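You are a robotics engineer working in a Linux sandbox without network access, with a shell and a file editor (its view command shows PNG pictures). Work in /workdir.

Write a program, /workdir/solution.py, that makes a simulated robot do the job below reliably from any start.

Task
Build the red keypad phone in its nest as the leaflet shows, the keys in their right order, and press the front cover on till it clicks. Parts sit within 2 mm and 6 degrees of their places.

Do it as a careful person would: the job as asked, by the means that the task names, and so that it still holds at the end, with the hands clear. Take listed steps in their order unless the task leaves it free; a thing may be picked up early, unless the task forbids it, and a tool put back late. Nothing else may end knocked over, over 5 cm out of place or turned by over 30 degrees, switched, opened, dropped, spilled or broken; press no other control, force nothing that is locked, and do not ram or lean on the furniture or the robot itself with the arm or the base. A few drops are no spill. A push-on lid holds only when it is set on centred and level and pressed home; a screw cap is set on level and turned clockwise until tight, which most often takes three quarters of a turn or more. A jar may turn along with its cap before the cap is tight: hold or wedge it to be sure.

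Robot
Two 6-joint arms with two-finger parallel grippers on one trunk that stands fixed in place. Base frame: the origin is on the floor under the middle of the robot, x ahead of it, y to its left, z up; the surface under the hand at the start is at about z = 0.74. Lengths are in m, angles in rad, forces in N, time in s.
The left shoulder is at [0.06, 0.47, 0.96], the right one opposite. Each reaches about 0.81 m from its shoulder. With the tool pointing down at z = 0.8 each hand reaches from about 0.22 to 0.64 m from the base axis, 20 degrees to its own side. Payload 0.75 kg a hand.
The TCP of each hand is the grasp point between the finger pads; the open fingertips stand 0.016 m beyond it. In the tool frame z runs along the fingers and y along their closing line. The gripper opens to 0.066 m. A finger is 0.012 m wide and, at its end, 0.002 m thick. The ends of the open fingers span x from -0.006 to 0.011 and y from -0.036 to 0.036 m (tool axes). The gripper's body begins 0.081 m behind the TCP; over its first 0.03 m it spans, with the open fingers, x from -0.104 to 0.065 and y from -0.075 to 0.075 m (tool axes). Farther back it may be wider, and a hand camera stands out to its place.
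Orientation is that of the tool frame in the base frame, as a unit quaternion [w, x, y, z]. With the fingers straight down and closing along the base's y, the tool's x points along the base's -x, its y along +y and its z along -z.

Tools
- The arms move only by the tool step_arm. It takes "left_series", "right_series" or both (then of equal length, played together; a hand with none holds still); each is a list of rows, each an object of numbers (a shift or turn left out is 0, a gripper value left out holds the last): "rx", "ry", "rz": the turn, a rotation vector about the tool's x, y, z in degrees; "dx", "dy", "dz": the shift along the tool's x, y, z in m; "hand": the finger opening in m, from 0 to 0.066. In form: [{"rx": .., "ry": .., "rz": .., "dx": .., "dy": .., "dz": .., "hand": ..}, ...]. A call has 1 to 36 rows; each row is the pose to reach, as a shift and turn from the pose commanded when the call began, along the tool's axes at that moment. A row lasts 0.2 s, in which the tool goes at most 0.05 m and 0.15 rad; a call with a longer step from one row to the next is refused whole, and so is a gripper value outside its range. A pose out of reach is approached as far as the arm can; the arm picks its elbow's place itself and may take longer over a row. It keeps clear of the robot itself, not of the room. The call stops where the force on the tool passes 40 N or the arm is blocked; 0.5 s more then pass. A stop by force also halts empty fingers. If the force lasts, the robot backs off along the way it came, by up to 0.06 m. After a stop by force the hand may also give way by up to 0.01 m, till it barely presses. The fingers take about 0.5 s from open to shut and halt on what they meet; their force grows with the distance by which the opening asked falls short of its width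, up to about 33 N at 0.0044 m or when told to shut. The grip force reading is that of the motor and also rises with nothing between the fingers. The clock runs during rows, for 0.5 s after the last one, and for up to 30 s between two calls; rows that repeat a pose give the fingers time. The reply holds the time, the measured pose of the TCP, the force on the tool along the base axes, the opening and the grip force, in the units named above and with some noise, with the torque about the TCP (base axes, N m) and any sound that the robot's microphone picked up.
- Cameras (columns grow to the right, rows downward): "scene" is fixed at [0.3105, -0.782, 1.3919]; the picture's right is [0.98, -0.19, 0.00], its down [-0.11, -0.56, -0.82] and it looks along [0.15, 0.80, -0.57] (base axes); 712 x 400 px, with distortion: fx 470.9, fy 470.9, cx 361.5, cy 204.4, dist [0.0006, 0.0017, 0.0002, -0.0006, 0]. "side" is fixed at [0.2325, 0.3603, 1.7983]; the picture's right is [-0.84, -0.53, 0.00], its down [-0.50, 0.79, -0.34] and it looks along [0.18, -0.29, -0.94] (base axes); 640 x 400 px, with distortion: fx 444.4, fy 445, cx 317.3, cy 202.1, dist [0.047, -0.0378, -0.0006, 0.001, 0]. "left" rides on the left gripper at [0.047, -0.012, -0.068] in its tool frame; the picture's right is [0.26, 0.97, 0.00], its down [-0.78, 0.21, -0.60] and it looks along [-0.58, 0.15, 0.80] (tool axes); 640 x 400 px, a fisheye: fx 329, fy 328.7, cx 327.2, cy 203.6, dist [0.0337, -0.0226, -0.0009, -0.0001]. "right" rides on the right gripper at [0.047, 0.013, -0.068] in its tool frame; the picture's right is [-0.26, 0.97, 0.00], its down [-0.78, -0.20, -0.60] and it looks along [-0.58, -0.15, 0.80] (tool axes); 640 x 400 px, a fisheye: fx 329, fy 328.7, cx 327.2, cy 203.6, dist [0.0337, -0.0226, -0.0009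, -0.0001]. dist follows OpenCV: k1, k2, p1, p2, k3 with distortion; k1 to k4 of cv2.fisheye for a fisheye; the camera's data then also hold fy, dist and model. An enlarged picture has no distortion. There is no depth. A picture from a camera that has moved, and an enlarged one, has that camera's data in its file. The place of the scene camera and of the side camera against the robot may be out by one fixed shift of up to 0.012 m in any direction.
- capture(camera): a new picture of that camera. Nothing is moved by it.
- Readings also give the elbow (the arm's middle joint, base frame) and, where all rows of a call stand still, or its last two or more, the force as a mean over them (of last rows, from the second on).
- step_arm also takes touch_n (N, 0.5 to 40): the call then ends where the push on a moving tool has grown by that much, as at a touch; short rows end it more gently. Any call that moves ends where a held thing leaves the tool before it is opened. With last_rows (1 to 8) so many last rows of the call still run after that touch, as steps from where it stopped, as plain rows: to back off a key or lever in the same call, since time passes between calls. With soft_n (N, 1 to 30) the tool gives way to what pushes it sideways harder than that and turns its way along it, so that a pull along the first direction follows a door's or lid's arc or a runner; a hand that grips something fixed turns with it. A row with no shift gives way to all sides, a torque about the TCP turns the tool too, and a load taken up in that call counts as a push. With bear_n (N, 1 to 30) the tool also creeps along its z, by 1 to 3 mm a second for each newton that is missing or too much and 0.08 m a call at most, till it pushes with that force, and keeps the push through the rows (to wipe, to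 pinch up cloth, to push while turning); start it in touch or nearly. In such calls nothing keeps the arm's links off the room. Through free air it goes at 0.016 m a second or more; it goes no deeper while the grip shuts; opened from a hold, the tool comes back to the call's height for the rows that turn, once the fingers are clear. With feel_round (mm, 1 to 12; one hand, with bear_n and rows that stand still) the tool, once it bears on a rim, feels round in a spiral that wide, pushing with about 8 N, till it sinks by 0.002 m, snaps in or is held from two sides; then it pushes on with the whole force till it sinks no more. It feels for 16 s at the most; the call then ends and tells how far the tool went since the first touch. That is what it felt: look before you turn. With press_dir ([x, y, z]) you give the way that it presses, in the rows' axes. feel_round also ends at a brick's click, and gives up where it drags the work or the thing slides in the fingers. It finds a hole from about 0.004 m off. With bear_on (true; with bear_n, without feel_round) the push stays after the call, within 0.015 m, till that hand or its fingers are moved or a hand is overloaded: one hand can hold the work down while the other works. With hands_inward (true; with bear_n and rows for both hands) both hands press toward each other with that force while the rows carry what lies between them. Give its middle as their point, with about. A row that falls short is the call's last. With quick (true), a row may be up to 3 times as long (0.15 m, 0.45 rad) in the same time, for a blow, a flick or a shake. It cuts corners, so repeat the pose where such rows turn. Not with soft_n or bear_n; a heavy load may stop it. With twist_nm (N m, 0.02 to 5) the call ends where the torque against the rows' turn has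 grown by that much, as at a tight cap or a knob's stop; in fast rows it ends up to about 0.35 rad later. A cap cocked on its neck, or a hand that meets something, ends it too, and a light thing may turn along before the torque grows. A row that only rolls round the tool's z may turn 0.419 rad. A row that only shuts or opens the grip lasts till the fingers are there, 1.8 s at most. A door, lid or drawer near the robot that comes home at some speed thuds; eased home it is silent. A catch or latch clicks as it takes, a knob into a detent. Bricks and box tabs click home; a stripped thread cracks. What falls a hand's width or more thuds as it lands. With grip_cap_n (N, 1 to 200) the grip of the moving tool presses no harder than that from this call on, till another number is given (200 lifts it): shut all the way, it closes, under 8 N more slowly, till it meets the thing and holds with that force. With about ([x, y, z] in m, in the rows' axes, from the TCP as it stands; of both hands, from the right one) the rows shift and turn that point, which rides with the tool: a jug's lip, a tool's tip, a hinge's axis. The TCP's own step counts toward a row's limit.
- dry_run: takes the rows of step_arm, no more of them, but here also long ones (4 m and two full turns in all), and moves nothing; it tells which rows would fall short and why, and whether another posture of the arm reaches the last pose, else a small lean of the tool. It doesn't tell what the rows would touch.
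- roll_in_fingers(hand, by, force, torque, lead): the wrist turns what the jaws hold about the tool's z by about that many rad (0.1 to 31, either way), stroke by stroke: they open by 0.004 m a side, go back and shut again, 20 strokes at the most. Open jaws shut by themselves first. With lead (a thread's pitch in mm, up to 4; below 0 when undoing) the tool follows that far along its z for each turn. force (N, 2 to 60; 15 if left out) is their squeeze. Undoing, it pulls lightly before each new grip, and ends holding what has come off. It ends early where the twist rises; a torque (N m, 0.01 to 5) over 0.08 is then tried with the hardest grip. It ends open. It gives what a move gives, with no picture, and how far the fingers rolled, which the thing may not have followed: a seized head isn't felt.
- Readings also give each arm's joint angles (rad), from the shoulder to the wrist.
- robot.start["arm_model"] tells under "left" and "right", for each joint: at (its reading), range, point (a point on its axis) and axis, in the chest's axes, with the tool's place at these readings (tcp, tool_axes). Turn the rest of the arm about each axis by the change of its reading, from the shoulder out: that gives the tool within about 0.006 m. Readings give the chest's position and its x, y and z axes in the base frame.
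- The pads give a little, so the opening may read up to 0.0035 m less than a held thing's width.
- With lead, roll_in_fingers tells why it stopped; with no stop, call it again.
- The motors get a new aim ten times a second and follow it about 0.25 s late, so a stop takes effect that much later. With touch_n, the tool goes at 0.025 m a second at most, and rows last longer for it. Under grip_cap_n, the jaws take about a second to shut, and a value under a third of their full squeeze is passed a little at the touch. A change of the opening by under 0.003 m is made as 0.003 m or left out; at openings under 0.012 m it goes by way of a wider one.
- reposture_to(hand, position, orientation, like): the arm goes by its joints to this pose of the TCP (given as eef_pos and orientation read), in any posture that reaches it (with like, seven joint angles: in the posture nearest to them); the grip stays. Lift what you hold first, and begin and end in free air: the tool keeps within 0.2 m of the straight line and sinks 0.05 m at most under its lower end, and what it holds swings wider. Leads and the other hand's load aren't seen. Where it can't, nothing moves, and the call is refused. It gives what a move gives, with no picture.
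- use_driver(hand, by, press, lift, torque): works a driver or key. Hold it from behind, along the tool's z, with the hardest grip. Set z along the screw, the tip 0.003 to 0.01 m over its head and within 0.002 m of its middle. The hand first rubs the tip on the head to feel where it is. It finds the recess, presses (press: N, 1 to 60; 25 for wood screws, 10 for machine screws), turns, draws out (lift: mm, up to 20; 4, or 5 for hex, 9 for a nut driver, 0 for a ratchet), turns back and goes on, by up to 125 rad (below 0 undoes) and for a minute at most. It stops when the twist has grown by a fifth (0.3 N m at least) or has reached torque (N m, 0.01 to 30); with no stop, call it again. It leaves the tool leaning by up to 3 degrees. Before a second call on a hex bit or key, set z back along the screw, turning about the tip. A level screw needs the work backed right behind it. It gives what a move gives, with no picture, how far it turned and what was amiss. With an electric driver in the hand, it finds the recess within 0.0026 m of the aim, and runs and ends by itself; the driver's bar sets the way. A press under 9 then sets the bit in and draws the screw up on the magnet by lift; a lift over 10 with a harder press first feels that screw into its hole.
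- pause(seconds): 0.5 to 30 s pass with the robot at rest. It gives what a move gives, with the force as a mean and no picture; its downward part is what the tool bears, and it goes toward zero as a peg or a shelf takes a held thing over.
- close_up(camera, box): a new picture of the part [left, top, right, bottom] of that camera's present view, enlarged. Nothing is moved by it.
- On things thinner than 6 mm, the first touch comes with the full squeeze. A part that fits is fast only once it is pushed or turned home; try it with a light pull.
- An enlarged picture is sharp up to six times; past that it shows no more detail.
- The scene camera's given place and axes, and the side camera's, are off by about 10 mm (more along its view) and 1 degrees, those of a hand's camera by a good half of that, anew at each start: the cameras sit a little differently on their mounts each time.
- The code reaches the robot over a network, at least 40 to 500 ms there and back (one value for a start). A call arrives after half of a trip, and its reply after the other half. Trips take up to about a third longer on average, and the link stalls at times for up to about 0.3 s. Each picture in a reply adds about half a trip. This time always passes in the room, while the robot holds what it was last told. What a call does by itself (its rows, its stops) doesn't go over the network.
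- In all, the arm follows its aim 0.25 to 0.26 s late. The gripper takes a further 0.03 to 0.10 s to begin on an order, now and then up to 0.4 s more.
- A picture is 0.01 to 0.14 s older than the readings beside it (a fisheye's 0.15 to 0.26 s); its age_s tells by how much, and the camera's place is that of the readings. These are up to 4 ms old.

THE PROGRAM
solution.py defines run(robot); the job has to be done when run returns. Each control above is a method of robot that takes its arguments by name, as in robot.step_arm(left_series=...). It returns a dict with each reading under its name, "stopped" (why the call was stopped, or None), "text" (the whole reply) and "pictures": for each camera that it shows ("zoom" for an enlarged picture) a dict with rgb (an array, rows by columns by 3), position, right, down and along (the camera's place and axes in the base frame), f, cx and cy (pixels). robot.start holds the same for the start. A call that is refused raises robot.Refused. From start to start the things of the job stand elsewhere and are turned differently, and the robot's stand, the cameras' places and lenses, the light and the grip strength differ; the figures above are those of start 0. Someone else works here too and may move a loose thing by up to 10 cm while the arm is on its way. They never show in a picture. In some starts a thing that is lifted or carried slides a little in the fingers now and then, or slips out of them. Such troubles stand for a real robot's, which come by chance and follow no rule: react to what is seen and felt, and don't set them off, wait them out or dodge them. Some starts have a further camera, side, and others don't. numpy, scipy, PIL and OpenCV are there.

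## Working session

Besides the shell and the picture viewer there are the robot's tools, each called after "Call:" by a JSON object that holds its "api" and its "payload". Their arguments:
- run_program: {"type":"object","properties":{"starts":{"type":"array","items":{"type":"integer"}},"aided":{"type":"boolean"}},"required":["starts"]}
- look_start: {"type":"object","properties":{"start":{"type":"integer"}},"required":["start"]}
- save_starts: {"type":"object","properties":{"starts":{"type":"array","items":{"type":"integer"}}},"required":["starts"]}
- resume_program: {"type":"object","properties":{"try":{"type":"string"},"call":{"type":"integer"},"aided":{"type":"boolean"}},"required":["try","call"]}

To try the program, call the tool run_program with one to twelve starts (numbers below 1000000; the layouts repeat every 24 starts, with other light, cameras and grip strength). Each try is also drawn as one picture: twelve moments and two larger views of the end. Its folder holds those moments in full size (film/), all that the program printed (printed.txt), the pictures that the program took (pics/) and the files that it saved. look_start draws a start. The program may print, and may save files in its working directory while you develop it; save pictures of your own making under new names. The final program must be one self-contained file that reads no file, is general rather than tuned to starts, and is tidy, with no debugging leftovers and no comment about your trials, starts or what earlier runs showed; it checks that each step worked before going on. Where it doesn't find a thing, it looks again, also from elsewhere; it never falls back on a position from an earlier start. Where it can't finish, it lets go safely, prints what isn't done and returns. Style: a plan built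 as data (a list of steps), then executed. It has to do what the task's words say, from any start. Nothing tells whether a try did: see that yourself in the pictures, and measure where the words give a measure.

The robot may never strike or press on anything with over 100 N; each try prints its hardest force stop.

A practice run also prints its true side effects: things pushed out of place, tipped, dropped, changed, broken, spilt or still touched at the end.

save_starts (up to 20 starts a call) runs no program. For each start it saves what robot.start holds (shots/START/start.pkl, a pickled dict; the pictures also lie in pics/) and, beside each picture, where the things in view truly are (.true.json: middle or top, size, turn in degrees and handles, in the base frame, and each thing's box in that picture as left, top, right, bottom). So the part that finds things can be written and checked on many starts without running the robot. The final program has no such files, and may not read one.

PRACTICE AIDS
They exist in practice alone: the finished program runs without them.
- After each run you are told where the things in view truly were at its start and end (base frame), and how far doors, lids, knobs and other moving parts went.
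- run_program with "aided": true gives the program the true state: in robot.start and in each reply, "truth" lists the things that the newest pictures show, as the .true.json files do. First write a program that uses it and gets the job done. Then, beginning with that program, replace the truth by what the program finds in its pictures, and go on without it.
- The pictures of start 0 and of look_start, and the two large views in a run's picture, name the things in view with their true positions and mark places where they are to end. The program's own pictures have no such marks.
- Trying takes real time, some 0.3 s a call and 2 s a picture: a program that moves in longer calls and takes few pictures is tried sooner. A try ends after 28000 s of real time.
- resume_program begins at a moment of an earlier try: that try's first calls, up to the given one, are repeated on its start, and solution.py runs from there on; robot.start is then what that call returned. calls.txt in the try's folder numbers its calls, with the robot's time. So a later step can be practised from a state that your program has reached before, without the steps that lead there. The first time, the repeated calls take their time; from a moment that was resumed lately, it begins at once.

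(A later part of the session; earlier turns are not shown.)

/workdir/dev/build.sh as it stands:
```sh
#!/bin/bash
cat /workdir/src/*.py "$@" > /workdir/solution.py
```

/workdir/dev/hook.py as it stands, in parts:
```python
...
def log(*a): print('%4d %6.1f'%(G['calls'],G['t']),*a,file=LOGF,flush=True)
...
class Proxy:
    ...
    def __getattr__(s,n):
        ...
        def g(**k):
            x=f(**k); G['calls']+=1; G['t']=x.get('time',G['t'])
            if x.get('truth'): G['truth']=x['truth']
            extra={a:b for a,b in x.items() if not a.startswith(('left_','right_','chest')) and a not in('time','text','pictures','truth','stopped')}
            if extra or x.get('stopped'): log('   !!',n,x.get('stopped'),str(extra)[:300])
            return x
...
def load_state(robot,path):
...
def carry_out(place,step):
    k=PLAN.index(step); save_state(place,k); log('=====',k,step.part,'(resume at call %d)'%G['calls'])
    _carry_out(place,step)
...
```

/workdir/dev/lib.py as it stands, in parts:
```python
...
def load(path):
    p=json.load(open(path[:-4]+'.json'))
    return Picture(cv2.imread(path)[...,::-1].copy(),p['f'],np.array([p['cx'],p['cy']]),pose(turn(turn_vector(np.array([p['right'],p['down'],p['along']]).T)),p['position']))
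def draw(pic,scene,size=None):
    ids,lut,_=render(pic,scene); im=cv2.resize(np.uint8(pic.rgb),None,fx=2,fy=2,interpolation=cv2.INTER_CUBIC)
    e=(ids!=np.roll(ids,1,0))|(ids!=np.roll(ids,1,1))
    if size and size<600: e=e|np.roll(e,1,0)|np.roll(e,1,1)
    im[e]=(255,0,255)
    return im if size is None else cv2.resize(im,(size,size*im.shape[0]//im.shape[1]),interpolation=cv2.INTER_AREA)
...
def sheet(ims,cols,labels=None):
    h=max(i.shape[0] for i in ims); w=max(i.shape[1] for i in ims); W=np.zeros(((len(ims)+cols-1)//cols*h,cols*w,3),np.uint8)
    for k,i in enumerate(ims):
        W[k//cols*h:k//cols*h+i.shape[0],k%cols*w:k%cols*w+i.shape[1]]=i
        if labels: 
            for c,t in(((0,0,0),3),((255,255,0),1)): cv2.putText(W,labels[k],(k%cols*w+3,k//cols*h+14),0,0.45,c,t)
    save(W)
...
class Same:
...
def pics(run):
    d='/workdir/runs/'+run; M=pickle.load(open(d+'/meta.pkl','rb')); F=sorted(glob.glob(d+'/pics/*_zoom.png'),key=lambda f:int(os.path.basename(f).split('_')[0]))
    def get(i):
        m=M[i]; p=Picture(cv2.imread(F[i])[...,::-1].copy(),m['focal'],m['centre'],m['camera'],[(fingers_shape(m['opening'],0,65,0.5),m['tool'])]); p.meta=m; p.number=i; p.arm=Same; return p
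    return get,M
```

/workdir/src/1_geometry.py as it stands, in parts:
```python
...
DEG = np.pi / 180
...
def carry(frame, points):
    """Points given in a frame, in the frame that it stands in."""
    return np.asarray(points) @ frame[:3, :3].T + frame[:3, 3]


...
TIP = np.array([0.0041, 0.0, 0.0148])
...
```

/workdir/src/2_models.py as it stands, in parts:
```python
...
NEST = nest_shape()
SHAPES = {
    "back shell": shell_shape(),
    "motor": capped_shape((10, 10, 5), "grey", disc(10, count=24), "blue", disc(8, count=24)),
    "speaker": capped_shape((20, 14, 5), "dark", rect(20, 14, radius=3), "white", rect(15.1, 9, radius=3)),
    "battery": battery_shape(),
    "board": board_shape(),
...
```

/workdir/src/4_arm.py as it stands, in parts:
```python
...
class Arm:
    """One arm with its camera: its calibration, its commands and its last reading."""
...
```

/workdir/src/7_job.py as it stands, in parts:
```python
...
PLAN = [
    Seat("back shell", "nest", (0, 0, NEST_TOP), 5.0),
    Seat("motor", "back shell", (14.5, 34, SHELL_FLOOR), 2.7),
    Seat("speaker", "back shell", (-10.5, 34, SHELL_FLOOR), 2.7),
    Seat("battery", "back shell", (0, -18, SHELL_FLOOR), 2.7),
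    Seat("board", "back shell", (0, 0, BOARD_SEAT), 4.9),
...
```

```bash
cd /workdir && sed -i "s/if not a.startswith(('left_','right_','chest'))/if 'joints allow' not in a and 'cx and cy' not in a and not a.startswith(('left_','right_','chest'))/" dev/hook.py; grep -v -e 'joints allow' -e 'cx and cy' runs/018_start0/log.txt | cut -c1-240 | sed -n '7,62p'
```

```text
 136  224.4 survey cpu 25 missing ['battery']
 136  224.4 ===== 0 back shell (resume at call 136)
 143  258.4  inspect back shell False pic 44 [375.8 85.0 740.9|y10.0 t0.3] 0.83 from guess (0.00 0.00 0.00|0.0 0.0 0.0) cpu 1.4 {'centre': [0.383, 0.175, 0.746], 'yaw': 9.0, 'tilt': 0, 'foot_top_z': [0.74, 0.752]}
 152  269.2  look_round back shell 1
 159  285.9  inspect back shell True pic 49 [387.8 173.8 741.7|y9.0 t0.2] 0.84 from guess (0.14 0.26 0.06|0.1 0.4 0.0) cpu 1.2 {'centre': [0.383, 0.175, 0.746], 'yaw': 9.0, 'tilt': 0, 'foot_top_z': [0.74, 0.752]}
 159  285.9  plan l>seat c0.6 w56 o66 lean10 tip[0.  0.  2.1] tool tilt 10 [539.8 78.9 750.0|y-90.0 t0.1] cpu 0.4
 159  285.9  > pick
 162  291.7   sight pic 50 [387.7 174.1 741.7|y9.1 t0.2] 0.79 d (-0.08 0.38 -0.00|-0.1 0.0 0.0) sd [0.2 0.2 0.3 0.2 0.2 0.1] {'centre': [0.383, 0.175, 0.746], 'yaw': 9.0, 'tilt': 0, 'foot_top_z': [0.74, 0.752]}
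 167  296.9   settle n 4 miss [-0.3 -0.4 -0.5 -0.1  0.2 -0.3] 
 169  298.9   settle n 1 miss [-0.  -0.   0.3 -0.1 -0.1 -0. ] 
 170  300.6   grip 0.0 -> 55.5 F 12.1
 171  302.5  > check_hold
 173  303.7   sight pic 51 [389.5 173.1 764.7|y9.1 t0.2] 0.79 d (0.15 -0.43 0.26|-0.2 0.0 -0.1) sd [0.2 0.2 0.3 0.2 0.2 0.2] {'centre': [0.385, 0.174, 0.769], 'yaw': 9.0, 'tilt': 0, 'foot_top_z': [0.763, 0.775]}
 173  303.7  as held l>seat c0.1 w56 o66 lean10 tip[-0.1 -0.9  2.3] tool tilt 10 [539.8 78.9 750.0|y-90.0 t0.1] drop 0.0
 173  303.7  > put_in_seat
 175  311.3  > check_hold
 177  312.4   sight pic 52 [539.8 78.5 764.6|y-90.1 t0.3] 0.76 d (-0.16 0.06 -0.65|0.0 0.0 0.0) sd [0.2 0.2 0.3 0.2 0.2 0.2] {'centre': [0.537, 0.077, 0.768], 'yaw': -90.0, 'tilt': 0, 'foot_top_z': [0.762, 0.774]}
 179  314.0   support pic 53 (0.01 -0.36 -0.02|-0.1 -0.1 -0.1)
 183  318.0   settle n 4 miss [-0.2 -0.2  0.6 -0.1 -0.2 -0.1] 
 196  329.9   settle n 12 miss [-0.4  0.2 -1.7  0.   0.1 -0.1] press
 197  331.3  > check_hold
 199  332.5   sight pic 54 [539.2 79.8 758.8|y-90.0 t4.5] 0.74 d (-0.05 0.09 2.57|4.8 -0.1 0.1) sd [0.2 0.2 0.3 0.2 0.2 0.2] {'centre': [0.536, 0.078, 0.764], 'yaw': -90.0, 'tilt': 4, 'foot_top_z': [0.753, 0.775]}
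 201  334.1   support pic 55 (-0.02 -0.35 0.31|0.0 -0.0 0.0)
 205  338.2   settle n 4 miss [ 0.2  0.   0.1  0.1 -0.1 -0.1] 
 218  350.3   settle n 12 miss [-3.1  2.6 -6.8  0.7  1.   0.1] press
 219  351.4  > check_hold
 221  352.6   sight pic 56 [538.9 78.7 758.1|y-90.3 t1.0] 0.74 d (0.83 0.14 1.21|0.1 -0.9 -0.3) sd [0.2 0.2 0.3 0.2 0.2 0.2] {'centre': [0.536, 0.077, 0.762], 'yaw': -90.0, 'tilt': 1, 'foot_top_z': [0.756, 0.769]}
 223  354.2   support pic 57 (-0.04 -0.43 0.10|-0.1 -0.1 -0.1)
 243  372.5   settle n 20 miss [-1.7  1.1 -4.9  0.6  0.4 -0. ] 
 256  384.8   settle n 12 miss [-2.   1.6 -4.5  0.6  0.7 -0.1] press
 256  384.8  > let_go
 257  385.9   grip 60.5 -> 60.6 F 0.0
 259  388.7   grip 66.0 -> 65.6 F 0.1
 261  389.9   sight pic 58 [540.2 79.3 752.0|y-90.1 t0.1] 0.70 d (-0.43 0.34 2.03|-0.0 -0.0 -0.1) sd [0.2 0.2 0.3 0.2 0.3 0.2] {'centre': [0.537, 0.077, 0.756], 'yaw': -90.0, 'tilt': 0, 'foot_top_z': [0.75, 0.762]}
 263  391.4   support pic 59 (-0.12 -0.30 -0.05|0.0 0.1 0.0)
 263  391.4  seated? False
 269  401.3  inspect back shell True pic 61 [539.9 79.5 751.9|y-90.3 t0.6] 0.56 from guess (-0.14 -0.30 -0.14|0.6 -0.1 -0.3) cpu 1.2 {'centre': [0.537, 0.077, 0.756], 'yaw': -90.0, 'tilt': 0, 'foot_top_z': [0.75, 0.762]}
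 269  401.3  plan l>seat c0.6 w56 o66 lean10 tip[0.  0.  2.1] tool tilt 10 [539.8 78.9 750.0|y-90.0 t0.1] cpu 0.2
 269  401.3  > pick
 272  410.1   sight pic 62 [540.0 79.1 752.3|y-90.1 t0.2] 0.73 d (0.36 0.12 0.43|-0.5 0.1 0.2) sd [0.2 0.2 0.3 0.2 0.2 0.1] {'centre': [0.537, 0.077, 0.756], 'yaw': -90.0, 'tilt': 0, 'foot_top_z': [0.75, 0.762]}
 274  412.5   settle n 1 miss [ 0.6  0.8 -1.4  0.2  0.1 -0. ] 
 280  418.1   settle n 5 miss [ 0.2 -0.4  0.4  0.2  0.1  0.1] 
 281  419.8   grip 0.0 -> 55.7 F 12.0
 282  421.3  > check_hold
 284  422.4   sight pic 63 [537.9 81.1 772.4|y-89.9 t1.8] 0.77 d (0.21 0.27 0.74|2.4 -0.3 0.1) sd [0.2 0.2 0.3 0.2 0.2 0.2] {'centre': [0.535, 0.079, 0.777], 'yaw': -90.0, 'tilt': 2, 'foot_top_z': [0.768, 0.785]}
 284  422.4  as held l>seat c0.8 w56 o66 lean8 tip[-0.2 -1.   1. ] tool tilt 8 [539.8 78.9 750.0|y-90.0 t0.1] drop 0.0
 284  422.4  > put_in_seat
 286  425.4  > check_hold
 288  426.6   sight pic 64 [538.0 78.4 764.1|y-90.0 t0.2] 0.78 d (-0.30 -0.19 -1.03|0.0 0.0 0.1) sd [0.2 0.2 0.3 0.2 0.2 0.2] {'centre': [0.535, 0.077, 0.768], 'yaw': -90.0, 'tilt': 0, 'foot_top_z': [0.762, 0.774]}
 290  428.1   support pic 65 (-0.40 -0.46 0.11|-0.0 -0.0 -0.1)
 295  432.8   settle n 5 miss [ 0.1 -0.3  0.4 -0.   0.1 -0.1] 
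 308  444.6   settle n 12 miss [-0.   0.3 -2.8  0.3  0.3 -0. ] press
 309  445.8  > check_hold
 311  447.0   sight pic 66 [537.9 80.1 759.1|y-89.8 t0.2] 0.76 d (0.24 -0.26 0.92|0.5 -0.0 0.1) sd [0.2 0.2 0.3 0.2 0.2 0.2] {'centre': [0.535, 0.078, 0.763], 'yaw': -90.0, 'tilt': 0, 'foot_top_z': [0.757, 0.77]}
 313  448.5   support pic 67 (-0.27 -0.16 0.12|-0.1 0.1 -0.1)
 327  461.9   settle n 14 miss [ 0.7 -0.2 -2.2 -0.1 -0.2 -0.1] 
```

```bash
cd /workdir && grep -v -e 'joints allow' -e 'cx and cy' runs/018_start0/log.txt | cut -c1-150 | grep -e settle -e seated -e TROUB -e '!!' -e 'grip 0' | sed -n '18,75p'; ls runs/018_start0 | head -30
```

```text
 365  496.3   settle n 20 miss [ 4.  -1.7  3.   0.  -0.4  0.4] 
 378  507.8   settle n 12 miss [ 1.  -1.3 -2.5  0.5  0.4  0.1] press
 385  515.4  seated? False
 415  553.8   settle n 20 miss [ 2.9 -2.8  3.9 -0.2 -0.3  0.1] 
 436  572.4   settle n 20 miss [ 1.9 -1.9  0.6 -0.2 -0.3  0.1] 
 437  574.1   grip 0.0 -> 55.7 F 12.9
 446  588.4   settle n 1 miss [ 2.2  0.8 -0.5  0.3  0.2 -0.1] press
 462  611.9   settle n 4 miss [ 0.7  0.1 -1.4  0.4  0.3 -0.3] 
 465  614.5   settle n 2 miss [ 0.6 -0.5  0.4  0.1  0.2 -0.1] 
 466  616.2   grip 0.0 -> 55.7 F 12.8
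 495  648.8   settle n 20 miss [ 2.9 -1.8  2.  -0.3 -0.4  0. ] 
 508  660.4   settle n 12 miss [-0.2 -0.2 -2.3  0.2  0.3  0.1] press
 533  682.4   settle n 20 miss [-0.2 -6.1  2.  -0.4 -0.1 -0.5] 
 546  694.0   settle n 12 miss [ 0.7 -0.4 -2.6  0.3  0.4  0. ] press
 571  717.1   settle n 20 miss [ 3.2 -1.   4.9 -0.1 -0.3  0.3] 
 584  728.7   settle n 12 miss [ 1.4 -1.  -2.5  0.   0.1  0.2] press
 591  735.7  seated? False
 621  774.8   settle n 20 miss [ 2.9 -1.8  1.6 -0.1 -0.3  0.2] 
 642  793.5   settle n 20 miss [ 2.6 -2.   0.5 -0.3 -0.4  0.1] 
 643  795.4   grip 0.0 -> 55.5 F 12.4
 651  807.8   settle n 0 miss [-0.1  0.6  0.6  0.2  0.7  0.2] press
 665  830.7   settle n 2 miss [ 0.7 -0.2 -1.4  0.3  0.3 -0.2] 
 666  831.8   settle n 0 miss [ 1.   0.   0.1  0.2  0.2 -0.4] press
 667  833.8   grip 0.0 -> 55.7 F 12.8
 696  865.2   settle n 20 miss [ 2.9 -2.1  2.6 -0.2 -0.5  0.1] 
 709  876.7   settle n 12 miss [ 0.4 -0.7 -2.3  0.2  0.1  0.1] press
 734  898.8   settle n 20 miss [ 2.5 -1.4  3.6 -0.4 -0.3  0.2] 
 747  910.5   settle n 12 miss [-0.4 -0.7 -2.6 -0.   0.1 -0.2] press
 772  932.5   settle n 20 miss [ 2.5 -1.3  4.3 -0.3 -0.5  0.5] 
 785  944.2   settle n 12 miss [-0.3 -0.7 -2.9 -0.  -0.  -0.2] press
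 792  952.4  seated? False
 822  991.4   settle n 20 miss [ 2.6 -2.2  3.3 -0.4 -0.4  0.3] 
 838 1005.5   settle n 15 miss [ 0.5 -1.2 -0.1 -0.2 -0.3  0.2] 
 839 1007.2   grip 0.0 -> 55.7 F 12.2
 842 1010.5   TROUBLE in move_as_held Trouble the back shell cannot be put down as it is held pic 109
 890 1076.3   settle n 20 miss [ 2.5 -1.8  3.9 -0.2 -0.4  0.1] 
 911 1095.1   settle n 20 miss [ 1.4 -1.2  0.7 -0.2 -0.1  0. ] 
 912 1096.8   grip 0.0 -> 55.5 F 12.0
 941 1123.5   settle n 20 miss [ 1.9 -1.9  3.4 -0.3 -0.3 -0.1] 
 954 1135.0   settle n 12 miss [ 0.3 -0.6 -2.3 -0.   0.1 -0.1] press
 979 1157.5   settle n 20 miss [ 1.4 -0.9  4.1 -0.1 -0.2  0. ] 
 992 1169.1   settle n 12 miss [-0.8 -0.7 -2.8  0.1  0.1 -0.1] press
1017 1191.4   settle n 20 miss [ 1.4 -1.1  2.8 -0.2 -0.2 -0. ] 
1030 1203.2   settle n 12 miss [-0.2 -0.4 -2.6 -0.   0.2 -0.2] press
1037 1210.3  seated? False
1064 1246.6   settle n 17 miss [ 1.4 -0.6  0.8 -0.2 -0.4  0. ] 
1071 1253.1   settle n 6 miss [-0.4 -0.7  0.2  0.  -0.  -0.2] 
1072 1255.0   grip 0.0 -> 55.7 F 11.2
1075 1257.7   TROUBLE in move_as_held Trouble the back shell cannot be put down as it is held pic 130
1121 1316.4   settle n 19 miss [ 1.7 -1.5  1.8 -0.5 -0.1  0.2] 
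1142 1335.2   settle n 20 miss [ 2.6 -2.9  4.4 -0.5 -0.7 -0.1] 
1143 1336.9   grip 0.0 -> 55.8 F 11.3
1150 1345.0   TROUBLE in sight Lost the back shell is not where it should be pic 140
calls.txt
film
film.png
log.txt
meta.pkl
pics
printed.txt
seen.pkl
solution.py
state_0.pkl
```

```bash
cd /workdir && cat > dev/sh.py <<'EOF'
# sh.py run cols size pic... : pictures with the logged estimates drawn in (negative number = plain)
from lib import *
run=sys.argv[1]; cols,size=int(sys.argv[2]),int(sys.argv[3]); get,M=pics(run); S=pickle.load(open('/workdir/runs/%s/seen.pkl'%run,'rb'))
ims=[];lab=[]
for a in sys.argv[4:]:
    i=abs(int(a)); p=get(i); sc=[] if a[0]=='-' else [(SHAPES.get(n,NEST),q) for k,n,q in S if k==i or (k==i+1 and M[i]['by']=='look' and M[i+1]['by']=='look')][-1:]
    if not sc: p.hiding=()
    ims.append(draw(p,sc,size)); lab.append('%d %s'%(i,M[i]['by']))
sheet(ims,cols,lab)
EOF
cd dev && export OMP_NUM_THREADS=1 OPENBLAS_NUM_THREADS=1 && python sh.py 018_start0 3 520 -51 -53 -54 -56 -58 -61
```

```text
(no output)
```

View /workdir/dev/v.png

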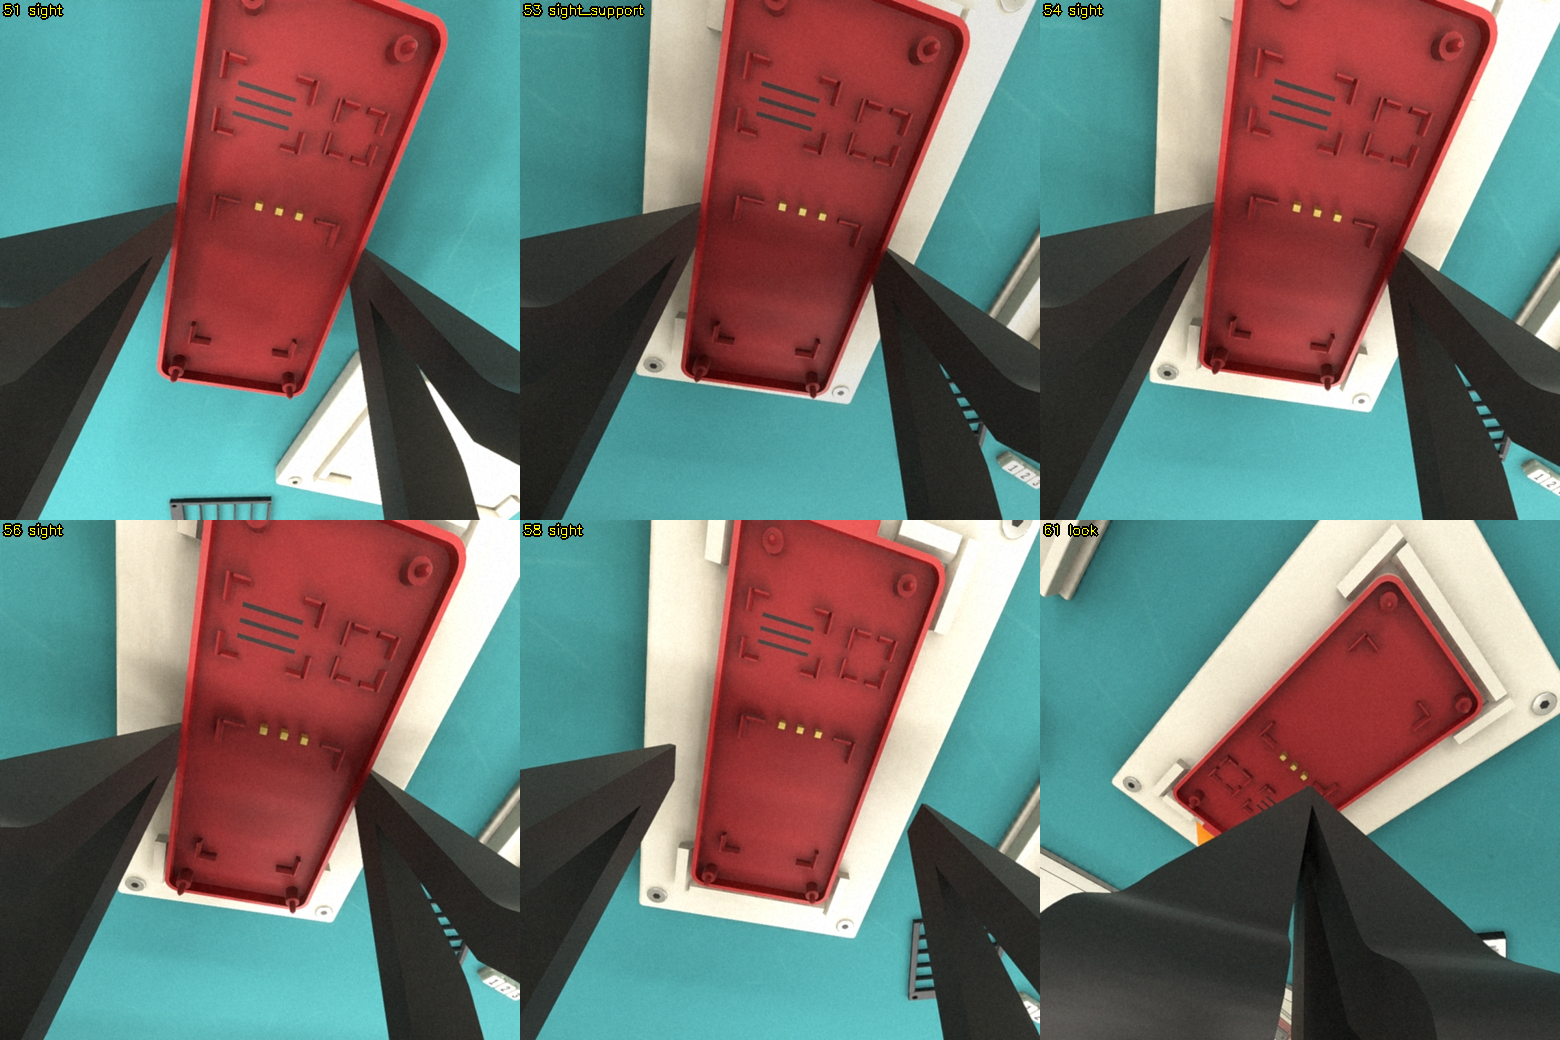

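```bash
cd /workdir && grep -v -e 'joints allow' -e 'cx and cy' runs/018_start1/log.txt | cut -c1-170 | sed -n '5,45p' | grep -e settle -e sight -e TROUB -e 'survey'; cat >> dev/hook.py <<'EOF'
CALLF=open('calls.log','w')
_play=Arm.play
def play(self,aims,opening=None,**k):
    try: _play(self,aims,opening,**k)
    finally:
        r=self.reply; print('%4d %6.1f %s %-8s n%d'%(G['calls'],G['t'],self.side[0],sys._getframe(1).f_code.co_name,len(aims)),'aim',np.round(aims[-1]/DEG,2).tolist(),'r-a',np.round((self.read_joints-aims[-1])/DEG,2).tolist(),'tip',np.round(carry(self.tool,TIP)*1e3,1).tolist(),'F',r[self.side+'_force'],file=CALLF,flush=True)
        if G.get('text'): print(r['text'],file=CALLF)
Arm.play=play
def resume(path,last=99):
    def run(robot):
        robot=Proxy(robot)
        try:
            w=load_state(robot,'/workdir/runs/'+path)
            for st in PLAN[int(path.split('_')[-1][:-4]):last]: carry_out(w,st)
        except Exception: log(traceback.format_exc()); print(traceback.format_exc()[-300:])
        log('END cpu %.0f'%time.process_time())
    return run
EOF
cat > dev/x5.py <<'EOF'
MOVES_PER_PART=1; G['text']=1
run=resume('018_start0/state_0.pkl',1)
EOF
dev/build.sh dev/hook.py dev/x5.py
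```

```text
 137  205.2 survey cpu 36 missing []
 148  256.4   sight pic 45 [552.3 141.3 744.6|y-88.6 t0.5] 0.78 d (-0.08 0.41 0.08|0.0 -0.3 0.0) sd [0.2 0.2 0.3 0.2 0.2 0.1] {'centre': [0.552, 0.138, 0.746], 'yaw': -89
 151  259.4   settle n 2 miss [-0.3  0.4 -1.8  0.2  0.  -0.1] 
 160  266.2   settle n 8 miss [-0.6  0.4  0.1  0.2  0.2 -0.1] 
 164  270.6   sight pic 46 [550.5 147.0 767.5|y-88.8 t0.6] 0.77 d (0.10 -0.19 0.48|0.3 0.1 -0.6) sd [0.3 0.3 0.3 0.2 0.2 0.2] {'centre': [0.55, 0.144, 0.769], 'yaw': -89.
 168  276.8   sight pic 47 [538.6 30.4 768.6|y-89.5 t0.5] 0.79 d (-0.18 -0.06 -0.81|-0.0 0.0 0.0) sd [0.2 0.2 0.3 0.2 0.2 0.2] {'centre': [0.538, 0.028, 0.77], 'yaw': -90
 177  283.5   settle n 7 miss [-0.4  0.3  1.2  0.   0.1 -0.1] 
 190  293.9   settle n 12 miss [ 0.5 -0.6 -1.7  0.1 -0.   0.1] press
 193  296.1   sight pic 49 [535.7 32.9 758.4|y-89.7 t0.9] 0.75 d (-0.16 -0.21 1.03|0.6 0.1 0.2) sd [0.2 0.2 0.3 0.2 0.2 0.2] {'centre': [0.535, 0.03, 0.76], 'yaw': -90.0,
 203  304.6   settle n 8 miss [-0.4  0.3 -1.1  0.  -0.3 -0. ] 
 216  314.7   settle n 12 miss [-0.2  0.1 -2.3 -0.  -0.1  0.1] press
 219  316.9   sight pic 51 [537.4 31.0 755.0|y-89.6 t0.5] 0.73 d (0.33 0.26 -0.04|0.1 0.1 0.1) sd [0.3 0.3 0.3 0.2 0.2 0.2] {'centre': [0.537, 0.028, 0.757], 'yaw': -90.0
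 232  327.9   settle n 11 miss [ 0.   0.4 -1.9 -0.3 -0.1  0.2] 
 245  338.4   settle n 12 miss [-0.1  1.1 -5.6 -0.1 -0.   0.2] press
 250  343.6   sight pic 53 [538.1 30.3 754.1|y-89.9 t0.6] 0.80 d (-0.24 -0.14 1.92|0.2 0.4 -0.2) sd [0.2 0.2 0.3 0.2 0.2 0.2] {'centre': [0.537, 0.028, 0.756], 'yaw': -90
 261  355.2   sight pic 57 [538.0 30.5 753.9|y-89.9 t0.5] 0.79 d (-0.33 -0.05 0.32|-0.3 0.2 0.2) sd [0.2 0.2 0.3 0.2 0.2 0.1] {'centre': [0.537, 0.028, 0.756], 'yaw': -90
 264  357.8   settle n 2 miss [-0.3 -0.1 -1.1  0.  -0.1 -0.1] 
```

Call:
{"api": "resume_program", "payload": {"try": "018_start0", "call": 136, "aided": true}}

```text
start 0: the program ran to its end; ended at 382 s after 142 calls; force stops 0; side effects: none; picture: runs/019_start0/film.png
truly, at the start (base frame, m): red back shell middle [0.371, 0.086, 0.746], turned 10.0 degrees; white battery middle [0.564, 0.243, 0.743], turned -117.0 degrees; ringer speaker middle [0.49, 0.282, 0.753], turned -90.0 degrees; keypad board middle [0.591, 0.426, 0.748], turned -82.0 degrees; small display middle [0.632, -0.037, 0.753], turned -75.0 degrees; earpiece middle [0.49, 0.382, 0.753], turned -90.0 degrees; key frame middle [0.439, -0.035, 0.741], turned -70.0 degrees; call key row middle [0.611, -0.109, 0.752], turned -104.0 degrees; key row one to three middle [0.407, -0.105, 0.743], turned -115.0 degrees; key row four to six middle [0.652, -0.168, 0.743], turned -87.0 degrees; key row seven to nine middle [0.467, -0.126, 0.754], turned -92.0 degrees; star key row middle [0.493, -0.11, 0.752], turned -86.0 degrees; red front cover middle [0.631, -0.313, 0.744], turned -146.0 degrees
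truly, at the end (base frame, m): red back shell middle [0.537, 0.078, 0.756], turned -90.0 degrees; white battery middle [0.564, 0.243, 0.743], turned -117.0 degrees; ringer speaker middle [0.49, 0.282, 0.753], turned -90.0 degrees; keypad board middle [0.591, 0.426, 0.748], turned -82.0 degrees; small display middle [0.632, -0.037, 0.753], turned -75.0 degrees; earpiece middle [0.49, 0.382, 0.753], turned -90.0 degrees; key frame middle [0.439, -0.035, 0.741], turned -70.0 degrees; call key row middle [0.611, -0.109, 0.752], turned -104.0 degrees; key row one to three middle [0.407, -0.105, 0.743], turned -115.0 degrees; key row four to six middle [0.652, -0.168, 0.743], turned -87.0 degrees; key row seven to nine middle [0.467, -0.126, 0.754], turned -92.0 degrees; star key row middle [0.493, -0.11, 0.752], turned -86.0 degrees; red front cover middle [0.631, -0.313, 0.744], turned -146.0 degrees; leaflet middle [0.792, 0.123, 0.873], turned -85.0 degrees; stubby screwdriver middle [0.33, -0.758, 0.756], turned -86.0 degrees
e,step)
    ~~~~~~~~~~^^^^^^^^^^^^
  File "solution.py", line 2062, in carry_out
    Handling(place, step).run()
    ~~~~~~~~~~~~~~~~~~~~~~~~~^^
  File "solution.py", line 2045, in run
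    raise Trouble("the %s could not be seated" % self.name)
<run_path>.Trouble: the back shell could not be seated
```

```bash
cd /workdir; grep -e ' aim ' runs/019_start0/calls.log | cut -c1-200 | sed -n '14,85p' | sed 's/, / /g'; grep -v ' aim ' runs/019_start0/calls.log | cut -d: -f1 | sort | uniq -c | sort -rn | head -30
```

```text
 167  274.9 l settle   n1 aim [-45.45 41.07 87.85 6.76 59.42 28.56] r-a [-0.04 -0.12 0.86 0.08 -0.59 -0.0] tip [388.6 173.8 745.3] F [1.1 -0.9 2.6]
 168  275.7 l settle   n1 aim [-45.48 41.17 87.68 6.67 59.53 28.66] r-a [-0.01 -0.07 0.91 0.13 -0.51 -0.08] tip [388.1 174.0 744.6] F [-3.1 3.8 3.3]
 169  276.7 l settle   n1 aim [-45.47 41.27 87.58 6.64 59.62 28.72] r-a [-0.03 0.25 0.54 0.17 0.05 -0.11] tip [387.8 174.5 743.4] F [-6.8 6.0 2.6]
 170  277.6 l settle   n1 aim [-45.48 40.33 87.86 6.58 59.51 28.77] r-a [-0.03 1.14 0.37 0.13 -0.04 0.02] tip [387.6 174.1 743.3] F [-1.1 1.5 -0.6]
 171  278.5 l settle   n1 aim [-45.4 40.34 87.78 6.58 59.56 28.74] r-a [-0.1 1.2 0.28 0.08 0.23 0.12] tip [387.4 174.3 743.5] F [-4.8 3.7 -0.6]
 172  280.2 l grip     n2 aim [-45.4 40.34 87.78 6.58 59.56 28.74] r-a [-0.12 1.07 0.39 -0.03 0.12 0.16] tip [387.1 173.9 744.0] F [-5.3 3.2 0.3]
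 173  281.7 l slide    n4 aim [-45.49 36.49 87.09 6.09 63.65 29.5] r-a [-0.03 2.94 0.13 0.13 0.33 -0.27] tip [385.3 175.3 765.2] F [-0.9 1.4 -4.3]
 176  289.0 l go       n25 aim [-42.0 61.03 38.62 7.31 72.1 133.16] r-a [-0.07 1.18 -0.91 0.02 1.15 0.2] tip [542.6 78.1 785.6] F [-9.7 7.8 1.0]
 177  290.5 l slide    n4 aim [-42.0 62.43 39.95 7.15 70.2 132.9] r-a [-0.06 0.22 0.49 0.14 -0.42 0.18] tip [541.1 78.5 767.2] F [3.5 -3.4 2.2]
 182  294.5 l settle   n1 aim [-42.19 62.83 39.07 7.26 69.95 132.97] r-a [0.09 0.79 0.23 -0.05 0.24 0.13] tip [541.1 77.6 762.8] F [-14.2 12.8 1.4]
 183  295.4 l settle   n1 aim [-42.1 61.53 39.73 7.31 69.85 132.93] r-a [-0.01 2.22 -0.34 -0.01 0.2 0.23] tip [541.0 78.0 761.1] F [3.5 -2.9 -1.8]
 184  296.2 l settle   n1 aim [-42.11 61.43 39.83 7.29 69.75 132.84] r-a [0.0 2.19 -0.11 0.01 0.1 0.3] tip [540.7 78.3 760.7] F [9.9 -9.3 -2.1]
 185  297.1 l settle   n1 aim [-42.11 61.34 39.93 7.28 69.79 132.79] r-a [-0.03 2.32 -0.27 0.12 0.17 0.18] tip [540.5 78.4 760.6] F [8.5 -8.5 -2.2]
 186  298.0 l settle   n1 aim [-42.06 61.33 40.03 7.22 69.76 132.84] r-a [-0.06 2.32 -0.37 0.09 0.28 0.17] tip [540.2 78.5 760.6] F [8.8 -7.8 -1.6]
 187  299.3 l slide    n3 aim [-42.03 63.38 40.04 7.27 68.72 132.57] r-a [-0.09 0.32 0.65 0.11 -0.05 0.05] tip [540.2 78.7 755.1] F [-1.0 0.3 3.0]
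 188  300.2 l settle   n1 aim [-42.06 63.38 39.35 7.24 69.0 132.85] r-a [-0.05 0.62 0.89 0.12 -0.02 -0.07] tip [540.2 78.7 754.2] F [-16.3 14.1 3.1]
 189  301.1 l settle   n1 aim [-42.06 63.48 39.42 7.22 69.04 132.91] r-a [-0.05 0.52 0.82 0.14 -0.06 -0.13] tip [540.2 78.7 754.2] F [-7.7 7.1 4.0]
 190  302.0 l settle   n1 aim [-42.05 63.52 39.33 7.2 69.14 132.99] r-a [-0.05 0.52 0.86 0.16 -0.15 -0.2] tip [540.3 78.7 754.0] F [4.4 -3.8 7.3]
 191  302.9 l settle   n1 aim [-42.06 63.56 39.37 7.18 69.21 133.05] r-a [-0.04 0.47 0.87 0.18 -0.26 -0.27] tip [540.3 78.8 753.9] F [8.8 -9.0 8.3]
 192  303.7 l settle   n1 aim [-42.07 63.58 39.2 7.15 69.34 133.12] r-a [-0.06 0.37 1.2 0.3 -0.55 -0.41] tip [540.4 78.7 754.0] F [1.4 0.4 7.3]
 193  304.6 l settle   n1 aim [-42.03 63.62 39.0 7.09 69.5 133.23] r-a [-0.08 0.4 1.24 0.28 -0.54 -0.45] tip [540.2 78.7 754.0] F [-10.8 9.5 3.2]
 194  305.5 l settle   n1 aim [-42.03 63.67 39.0 7.08 69.54 133.3] r-a [-0.07 0.68 0.45 0.25 0.19 -0.32] tip [540.2 78.8 754.5] F [-14.1 13.3 2.3]
 195  306.4 l settle   n1 aim [-42.04 63.27 39.61 7.07 69.4 133.26] r-a [-0.06 1.05 -0.11 0.26 0.3 -0.28] tip [540.2 78.9 754.5] F [2.7 -2.9 1.1]
 196  307.3 l settle   n1 aim [-42.05 63.36 39.63 7.05 69.32 133.25] r-a [-0.05 0.98 -0.12 0.27 0.37 -0.27] tip [540.2 78.9 754.3] F [3.9 -2.8 2.5]
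 197  308.2 l settle   n1 aim [-42.06 63.32 39.71 7.04 69.25 133.25] r-a [-0.04 1.04 -0.21 0.29 0.42 -0.27] tip [540.2 78.9 754.1] F [4.0 -3.3 3.7]
 198  309.1 l settle   n1 aim [-42.06 63.28 39.79 7.03 69.18 133.24] r-a [-0.05 1.31 -0.78 0.29 0.91 -0.22] tip [540.2 78.9 754.2] F [-15.3 14.0 2.2]
 199  310.4 l slide    n3 aim [-42.03 60.96 39.78 6.82 70.84 133.6] r-a [-0.01 2.8 -0.05 0.23 -0.58 -0.41] tip [539.1 79.6 758.8] F [20.1 -15.4 -4.5]
 204  314.5 l settle   n2 aim [-40.79 69.2 25.57 3.04 80.82 136.4] r-a [-0.19 -0.18 2.26 0.33 -0.98 -0.29] tip [539.0 78.5 763.1] F [-14.5 10.9 0.9]
 205  315.4 l settle   n1 aim [-40.7 69.3 25.47 3.16 80.88 136.25] r-a [-0.14 0.04 1.74 0.13 -0.66 -0.08] tip [539.9 79.3 762.9] F [-13.9 12.6 1.1]
 206  316.3 l settle   n1 aim [-40.91 69.4 25.37 3.24 80.76 136.12] r-a [0.05 0.84 0.26 0.04 0.13 0.08] tip [540.7 78.5 761.7] F [-13.8 11.5 1.8]
 207  317.2 l settle   n1 aim [-40.95 68.1 26.13 3.32 80.63 136.02] r-a [0.13 2.16 -0.26 -0.1 0.42 0.21] tip [539.5 79.7 760.1] F [11.2 -9.4 -0.9]
 208  318.1 l settle   n1 aim [-41.0 69.4 25.71 3.42 80.56 135.92] r-a [0.13 0.96 -0.29 0.03 0.42 0.25] tip [541.1 78.8 761.6] F [-13.2 12.5 1.4]
 209  318.9 l settle   n1 aim [-41.06 68.07 26.19 3.4 80.44 135.82] r-a [0.2 2.5 -1.53 0.04 1.25 0.4] tip [541.1 79.0 763.3] F [-9.8 8.5 -0.2]
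 210  319.8 l settle   n1 aim [-41.11 67.97 26.29 3.42 80.34 135.72] r-a [-0.08 2.71 -1.11 0.14 0.81 0.11] tip [538.6 76.9 759.4] F [7.9 -6.6 -1.4]
 211  320.7 l settle   n1 aim [-40.92 67.87 26.39 3.37 80.24 135.91] r-a [-0.28 2.8 -1.19 0.19 0.9 -0.09] tip [538.5 76.8 759.4] F [6.7 -6.4 -2.0]
 212  321.6 l settle   n1 aim [-40.82 67.77 26.49 3.34 80.14 136.01] r-a [-0.12 2.46 0.41 0.06 -0.1 -0.09] tip [538.6 79.6 755.1] F [15.6 -13.6 -2.8]
 213  322.5 l settle   n1 aim [-40.83 68.91 25.73 3.39 80.34 136.03] r-a [-0.13 1.36 0.49 0.08 -0.05 -0.23] tip [540.1 78.4 758.4] F [-10.6 9.7 -0.2]
 214  323.4 l settle   n1 aim [-40.81 67.72 26.49 3.39 80.23 136.09] r-a [-0.13 2.71 -1.0 0.07 0.62 -0.24] tip [540.6 78.3 760.5] F [-0.2 -0.7 -1.4]
 215  324.4 l settle   n1 aim [-40.85 67.62 26.59 3.4 80.09 136.1] r-a [-0.1 2.89 -1.59 0.06 1.17 -0.23] tip [540.7 78.0 762.3] F [-9.0 7.5 -1.4]
 216  325.4 l settle   n1 aim [-40.82 67.52 26.69 3.41 79.99 136.11] r-a [-0.13 2.44 -1.02 0.11 0.74 -0.28] tip [541.6 77.4 764.7] F [7.0 -6.4 -1.5]
 217  326.2 l settle   n1 aim [-40.83 67.42 26.79 3.39 79.89 136.1] r-a [-0.12 2.85 -1.66 0.13 1.07 -0.25] tip [541.9 77.2 764.3] F [-8.8 7.8 -1.7]
 218  327.1 l settle   n1 aim [-40.84 67.32 26.89 3.39 79.79 136.09] r-a [-0.11 2.8 -1.43 0.13 0.99 -0.24] tip [541.8 77.4 764.1] F [10.2 -9.1 -1.4]
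 219  328.0 l settle   n1 aim [-40.86 67.22 26.99 3.38 79.69 136.08] r-a [-0.05 2.88 -0.65 -0.01 0.4 -0.21] tip [540.8 78.0 759.6] F [11.8 -11.0 -2.0]
 220  328.9 l settle   n1 aim [-40.89 67.12 27.09 3.44 79.59 136.1] r-a [-0.02 3.27 -1.39 -0.07 1.0 -0.22] tip [540.7 78.1 759.8] F [-5.7 4.9 -1.7]
 221  329.8 l settle   n1 aim [-40.9 67.02 27.19 3.48 79.49 136.11] r-a [0.02 3.2 -0.78 -0.2 0.48 0.13] tip [540.6 78.2 757.9] F [14.3 -12.3 -2.5]
 222  330.9 l settle   n1 aim [-40.95 66.94 27.29 3.57 79.6 135.95] r-a [0.05 3.08 -0.46 0.05 0.47 0.33] tip [540.2 79.9 757.9] F [9.0 -7.5 -3.2]
 223  332.2 l slide    n3 aim [-41.0 69.11 26.77 3.41 78.53 135.81] r-a [0.06 1.34 -0.38 0.12 1.16 0.2] tip [541.1 78.1 755.8] F [0.7 -0.3 7.4]
 224  333.1 l settle   n1 aim [-40.94 67.71 27.57 3.54 78.51 135.82] r-a [-0.0 2.73 -1.79 -0.11 1.38 0.23] tip [542.2 76.6 759.1] F [-10.1 8.2 -1.5]
 225  333.9 l settle   n1 aim [-40.92 67.71 27.57 3.58 78.51 135.71] r-a [-0.01 2.38 -1.06 -0.06 0.61 -0.15] tip [543.2 76.3 759.2] F [10.6 -7.9 -0.6]
 226  334.8 l settle   n1 aim [-40.96 67.71 27.57 3.56 78.51 135.9] r-a [0.03 2.32 -0.89 -0.06 0.5 -0.01] tip [543.1 76.3 759.0] F [3.3 -2.4 -0.7]
 227  335.7 l settle   n1 aim [-40.97 67.71 27.57 3.57 78.51 135.77] r-a [0.03 2.27 -0.79 -0.06 0.45 0.11] tip [543.0 76.3 759.0] F [4.1 -3.3 -0.4]
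 228  336.6 l settle   n1 aim [-40.97 67.71 27.57 3.57 78.51 135.72] r-a [0.04 2.27 -0.79 -0.07 0.45 0.16] tip [543.0 76.3 759.0] F [2.5 -2.5 -1.7]
 229  337.5 l settle   n1 aim [-40.98 67.71 27.57 3.58 78.51 135.67] r-a [0.04 2.21 -0.68 -0.07 0.39 0.2] tip [542.9 76.3 759.0] F [2.2 -2.6 -1.9]
 230  338.4 l settle   n1 aim [-40.98 67.71 27.57 3.58 78.51 135.63] r-a [0.04 2.21 -0.68 -0.07 0.39 0.25] tip [542.9 76.3 759.0] F [2.3 -2.6 -1.3]
 231  339.3 l settle   n1 aim [-40.98 67.71 27.57 3.58 78.51 135.58] r-a [0.04 2.2 -0.68 -0.07 0.4 0.29] tip [542.9 76.3 759.1] F [-3.3 3.4 -1.2]
 232  340.1 l settle   n1 aim [-40.99 67.71 27.57 3.58 78.51 135.53] r-a [0.04 2.15 -0.58 -0.07 0.35 0.33] tip [542.8 76.3 759.1] F [7.7 -5.2 -1.4]
 233  341.0 l settle   n1 aim [-40.98 67.71 27.57 3.58 78.51 135.5] r-a [0.05 2.3 -0.89 -0.16 0.59 0.41] tip [542.7 76.3 759.0] F [6.4 -5.0 -1.0]
 234  342.0 l settle   n1 aim [-40.99 67.71 27.57 3.63 78.51 135.44] r-a [0.03 2.35 -0.79 -0.1 0.37 0.06] tip [542.8 76.1 758.1] F [12.9 -10.5 1.9]
 235  343.1 l settle   n1 aim [-40.95 67.71 27.57 3.61 78.51 135.61] r-a [-0.01 2.27 -0.59 -0.08 0.42 -0.11] tip [542.3 76.7 757.8] F [4.3 -4.2 0.3]
 236  344.2 l slide    n2 aim [-40.94 67.02 26.4 3.48 80.33 135.81] r-a [-0.03 2.87 -0.98 0.05 0.57 -0.32] tip [542.0 76.9 766.7] F [-4.5 4.1 -1.6]
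 241  348.2 l settle   n1 aim [-41.33 65.9 29.54 4.43 78.01 135.15] r-a [0.04 3.0 0.1 0.07 -0.12 -0.01] tip [539.2 79.2 755.3] F [16.7 -14.1 -2.7]
 242  349.1 l settle   n1 aim [-41.14 66.19 28.68 4.23 78.31 135.3] r-a [-0.19 2.99 0.09 0.1 0.21 -0.22] tip [539.1 78.0 757.0] F [-5.4 3.7 -2.8]
 243  350.0 l settle   n1 aim [-41.09 65.9 29.44 4.2 78.41 135.4] r-a [-0.17 2.85 0.33 -0.04 -0.48 -0.27] tip [538.5 78.7 756.1] F [16.1 -14.2 -2.8]
 244  350.9 l settle   n1 aim [-40.99 67.1 28.68 4.22 78.51 135.5] r-a [-0.28 1.65 -0.51 -0.02 0.3 -0.3] tip [541.5 76.2 764.8] F [-12.4 11.3 1.6]
 245  351.7 l settle   n1 aim [-40.93 65.94 29.44 4.22 78.31 135.58] r-a [-0.25 2.81 -1.49 -0.03 0.7 -0.28] tip [542.2 76.8 765.9] F [7.3 -6.5 -0.9]
 246  352.8 l settle   n1 aim [-40.97 65.9 29.54 4.23 78.21 135.56] r-a [-0.19 2.9 -1.7 -0.03 1.02 -0.23] tip [542.0 77.4 765.9] F [6.5 -6.1 -1.2]
 247  353.7 l settle   n1 aim [-41.01 65.9 29.54 4.23 78.11 135.56] r-a [-0.12 2.86 -1.63 -0.12 1.01 -0.19] tip [542.2 77.2 765.9] F [8.5 -8.0 -1.4]
 248  354.6 l settle   n1 aim [-41.06 65.9 29.54 4.28 78.01 135.54] r-a [-0.07 2.87 -1.63 -0.17 1.09 -0.16] tip [542.2 77.2 765.8] F [8.8 -8.0 -1.0]
 249  355.5 l settle   n1 aim [-41.08 65.9 29.54 4.31 78.01 135.52] r-a [-0.05 2.78 -1.44 -0.2 1.0 -0.15] tip [542.1 77.3 765.8] F [6.8 -6.6 -1.4]
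 250  356.4 l settle   n1 aim [-41.1 65.9 29.54 4.35 78.01 135.51] r-a [-0.02 2.78 -1.44 -0.23 1.0 -0.14] tip [542.1 77.3 765.8] F [5.1 -4.3 -1.2]
 251  357.3 l settle   n1 aim [-41.13 65.9 29.54 4.38 78.01 135.5] r-a [0.0 2.78 -1.44 -0.27 1.0 -0.13] tip [542.1 77.3 765.8] F [4.1 -3.5 -1.2]
 252  358.2 l settle   n1 aim [-41.15 65.9 29.54 4.41 78.01 135.48] r-a [0.0 2.74 -1.19 -0.21 0.87 -0.05] tip [541.8 77.6 764.9] F [12.1 -10.1 -1.6]
    107 time
    107 right_torque
    107 right_orientation
    107 right_opening
    107 right_joint angles
    107 right_grasp_force
    107 right_force
    107 right_elbow
    107 right_eef_pos
    107 left_torque
    107 left_orientation
    107 left_opening
    107 left_joint angles
    107 left_grasp_force
    107 left_force
    107 left_elbow
    107 left_eef_pos
    107 chest position
    107 chest axes
    106 left joints allow a turn about the tool's z of
      3 right_mean force
      3 left_mean force
      1 right joints allow a turn about the tool's z of
```

```bash
cd /workdir && ls runs; ls dev; for r in 013 014 015; do for d in runs/${r}_*; do echo $d; ls $d | tr '\n' ' '; echo; done; done; sed -n '/^def run/,$p' runs/015_start*/solution.py | head -60
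```

```text
002_start1
004_start0
005_start0
006_start0
007_start0
008_start0
009_start1
009_start12
010_start0
010_start12
010_start2
010_start7
011_start0
011_start1
011_start2
012_start0
012_start1
012_start2
013_start3
013_start4
013_start6
014_start0
014_start1
015_start0
015_start1
016_start0
016_start12
017_start0
017_start10
017_start5
017_start8
017_start9
018_start0
018_start1
019_start0
an1.py
an2.py
an3.py
an4.py
an5.py
boot.pkl
boot.py
build.sh
cal1.pkl
cal1.py
cal2.py
cal3.pkl
cal3.py
e1.py
e2.py
e3.py
e4.py
e5.py
e6.py
e7.py
eng.py
fing.py
fp.py
fr1.py
g1.py
hook.py
klib.py
layouts.pkl
lib.py
mk.sh
models.py
mont.py
ov.py
p1.py
par.json
plot.py
pm.py
rv.py
s1.py
s2.py
sh.py
t.py
t2.py
v.png
v0.png
v1.png
v2.png
x1.py
x2.py
x3.py
x4.py
x5.py
runs/013_start3
calls.txt film film.png log.pkl pics printed.txt solution.py 
runs/013_start4
calls.txt film film.png log.pkl pics printed.txt solution.py 
runs/013_start6
calls.txt film film.png log.pkl pics printed.txt solution.py 
runs/014_start0
calls.txt film film.png log.pkl pics printed.txt solution.py start.pkl 
runs/014_start1
calls.txt film film.png log.pkl pics printed.txt solution.py start.pkl 
runs/015_start0
calls.txt film film.png log.pkl pics printed.txt raw.npy solution.py 
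runs/015_start1
calls.txt film film.png log.pkl pics printed.txt raw.npy solution.py 
def run(robot):
    arms={s:Arm(robot,s) for s in('left','right')}; a=arms['left']; r=arms['right']
    r.play(r.rows_to([r.aim_for(joints_at('right',tool_pose([0.35,-0.3,0.95])))]))
    q=joints_at('left',tool_pose([0.42,0.15,0.88],np.pi,0.4)); a.play(a.rows_to([a.aim_for(q)])); a.command(a.aim_for(q))
    rng=np.random.default_rng(int(abs(robot.start['left_eef_pos'][0])*1e4)); log=[]; raw=[]
    for n in range(20):
        v=n%4
        while True:
            T=tool_pose([rng.uniform(0.48,0.58),rng.uniform(0.02,0.12),0.81],np.pi,rng.uniform(10,35)*DEG); qd=joints_at('left',T)
            if in_range(qd) and qd[2]<1.2: break
        a.command(a.aim_for(joints_at('left',shifted(T,UP*0.045))))
        q=joints_at('left',shifted(T,UP*0.004)); s=np.sign(q-a.joints)
        a.command(a.aim_for(q)+np.where(s>0,STICK_FORWARD,-STICK_BACK)*0.8*(np.abs(q-a.joints)>0.3*DEG))
        tip=carry(T,TIP); J=jacobian('left',qd,tip); I=np.zeros(6); E=[]
        for i in range(14):
            e=np.r_[tip-carry(a.tool,TIP),turn_vector(T[:3,:3]@a.tool[:3,:3].T)]; E.append(np.r_[e,a.reply['time']])
            W=np.diag([1,1,1,.03,.03,.03]); M=np.array([1,.5,1,.7,.7,1]); A=W@J*M
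            dq=M*np.linalg.solve(A.T@A+1e-5*np.eye(6),A.T@W@(e*[1,1,1,.5,.5,.5]))
            if v==0: u=np.clip([2,8,2.5,1,1,1]*dq,-0.8*STICK_BACK,0.8*STICK_FORWARD)+I; I+=np.clip(dq*0.7,-0.1*DEG,0.1*DEG)
            if v==1: u=np.clip([2,4,2,.5,.5,.5]*dq,-0.8*STICK_BACK,0.8*STICK_FORWARD)+I; I+=np.clip(dq*0.7,-0.1*DEG,0.1*DEG)
            if v==2: u=np.clip([1,3,1,0,0,0]*dq,-0.8*STICK_BACK,0.8*STICK_FORWARD)+I; I+=np.clip(dq*0.7,-0.1*DEG,0.1*DEG)
            if v==3:
                dq=np.linalg.solve(J,e*[1,1,1,0,0,0]); u=np.clip([2,4,2,.5,.5,.5]*dq,-0.8*STICK_BACK,0.8*STICK_FORWARD)+I; I+=np.clip(dq*0.7,-0.1*DEG,0.1*DEG)
            b=a.read_joints.copy(); t=a.reply['time']; a.command(a.aim_for(qd)+u); raw.append(np.r_[b,a.aim,a.read_joints,a.reply['time']-t])
        log.append((v,qd,np.array(E),I))
    pickle.dump(log,open('log.pkl','wb')); np.save('raw.npy',raw)
"""Build the red keypad phone in its nest.

The hand cameras are calibrated against the fingers and the nest, the parts are found by
fitting their shapes to pictures, and each is carried to its seat and checked there.
Poses are 4 x 4 matrices in the base frame; lengths are in m unless they are marked mm.
"""
import itertools
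from dataclasses import dataclass, field

import cv2
import numpy as np

cv2.setNumThreads(1)

MM = 0.001
DEG = np.pi / 180
UP = np.array([0.0, 0.0, 1.0])


class Trouble(Exception):
    """Something did not go as it should."""


# ---------------------------------------------------------------- poses

def turn(vector):
    """The rotation matrix of a rotation vector."""
    return cv2.Rodrigues(np.array(vector, float))[0]


def turn_vector(matrix):
    return cv2.Rodrigues(np.ascontiguousarray(matrix))[0].ravel()
```

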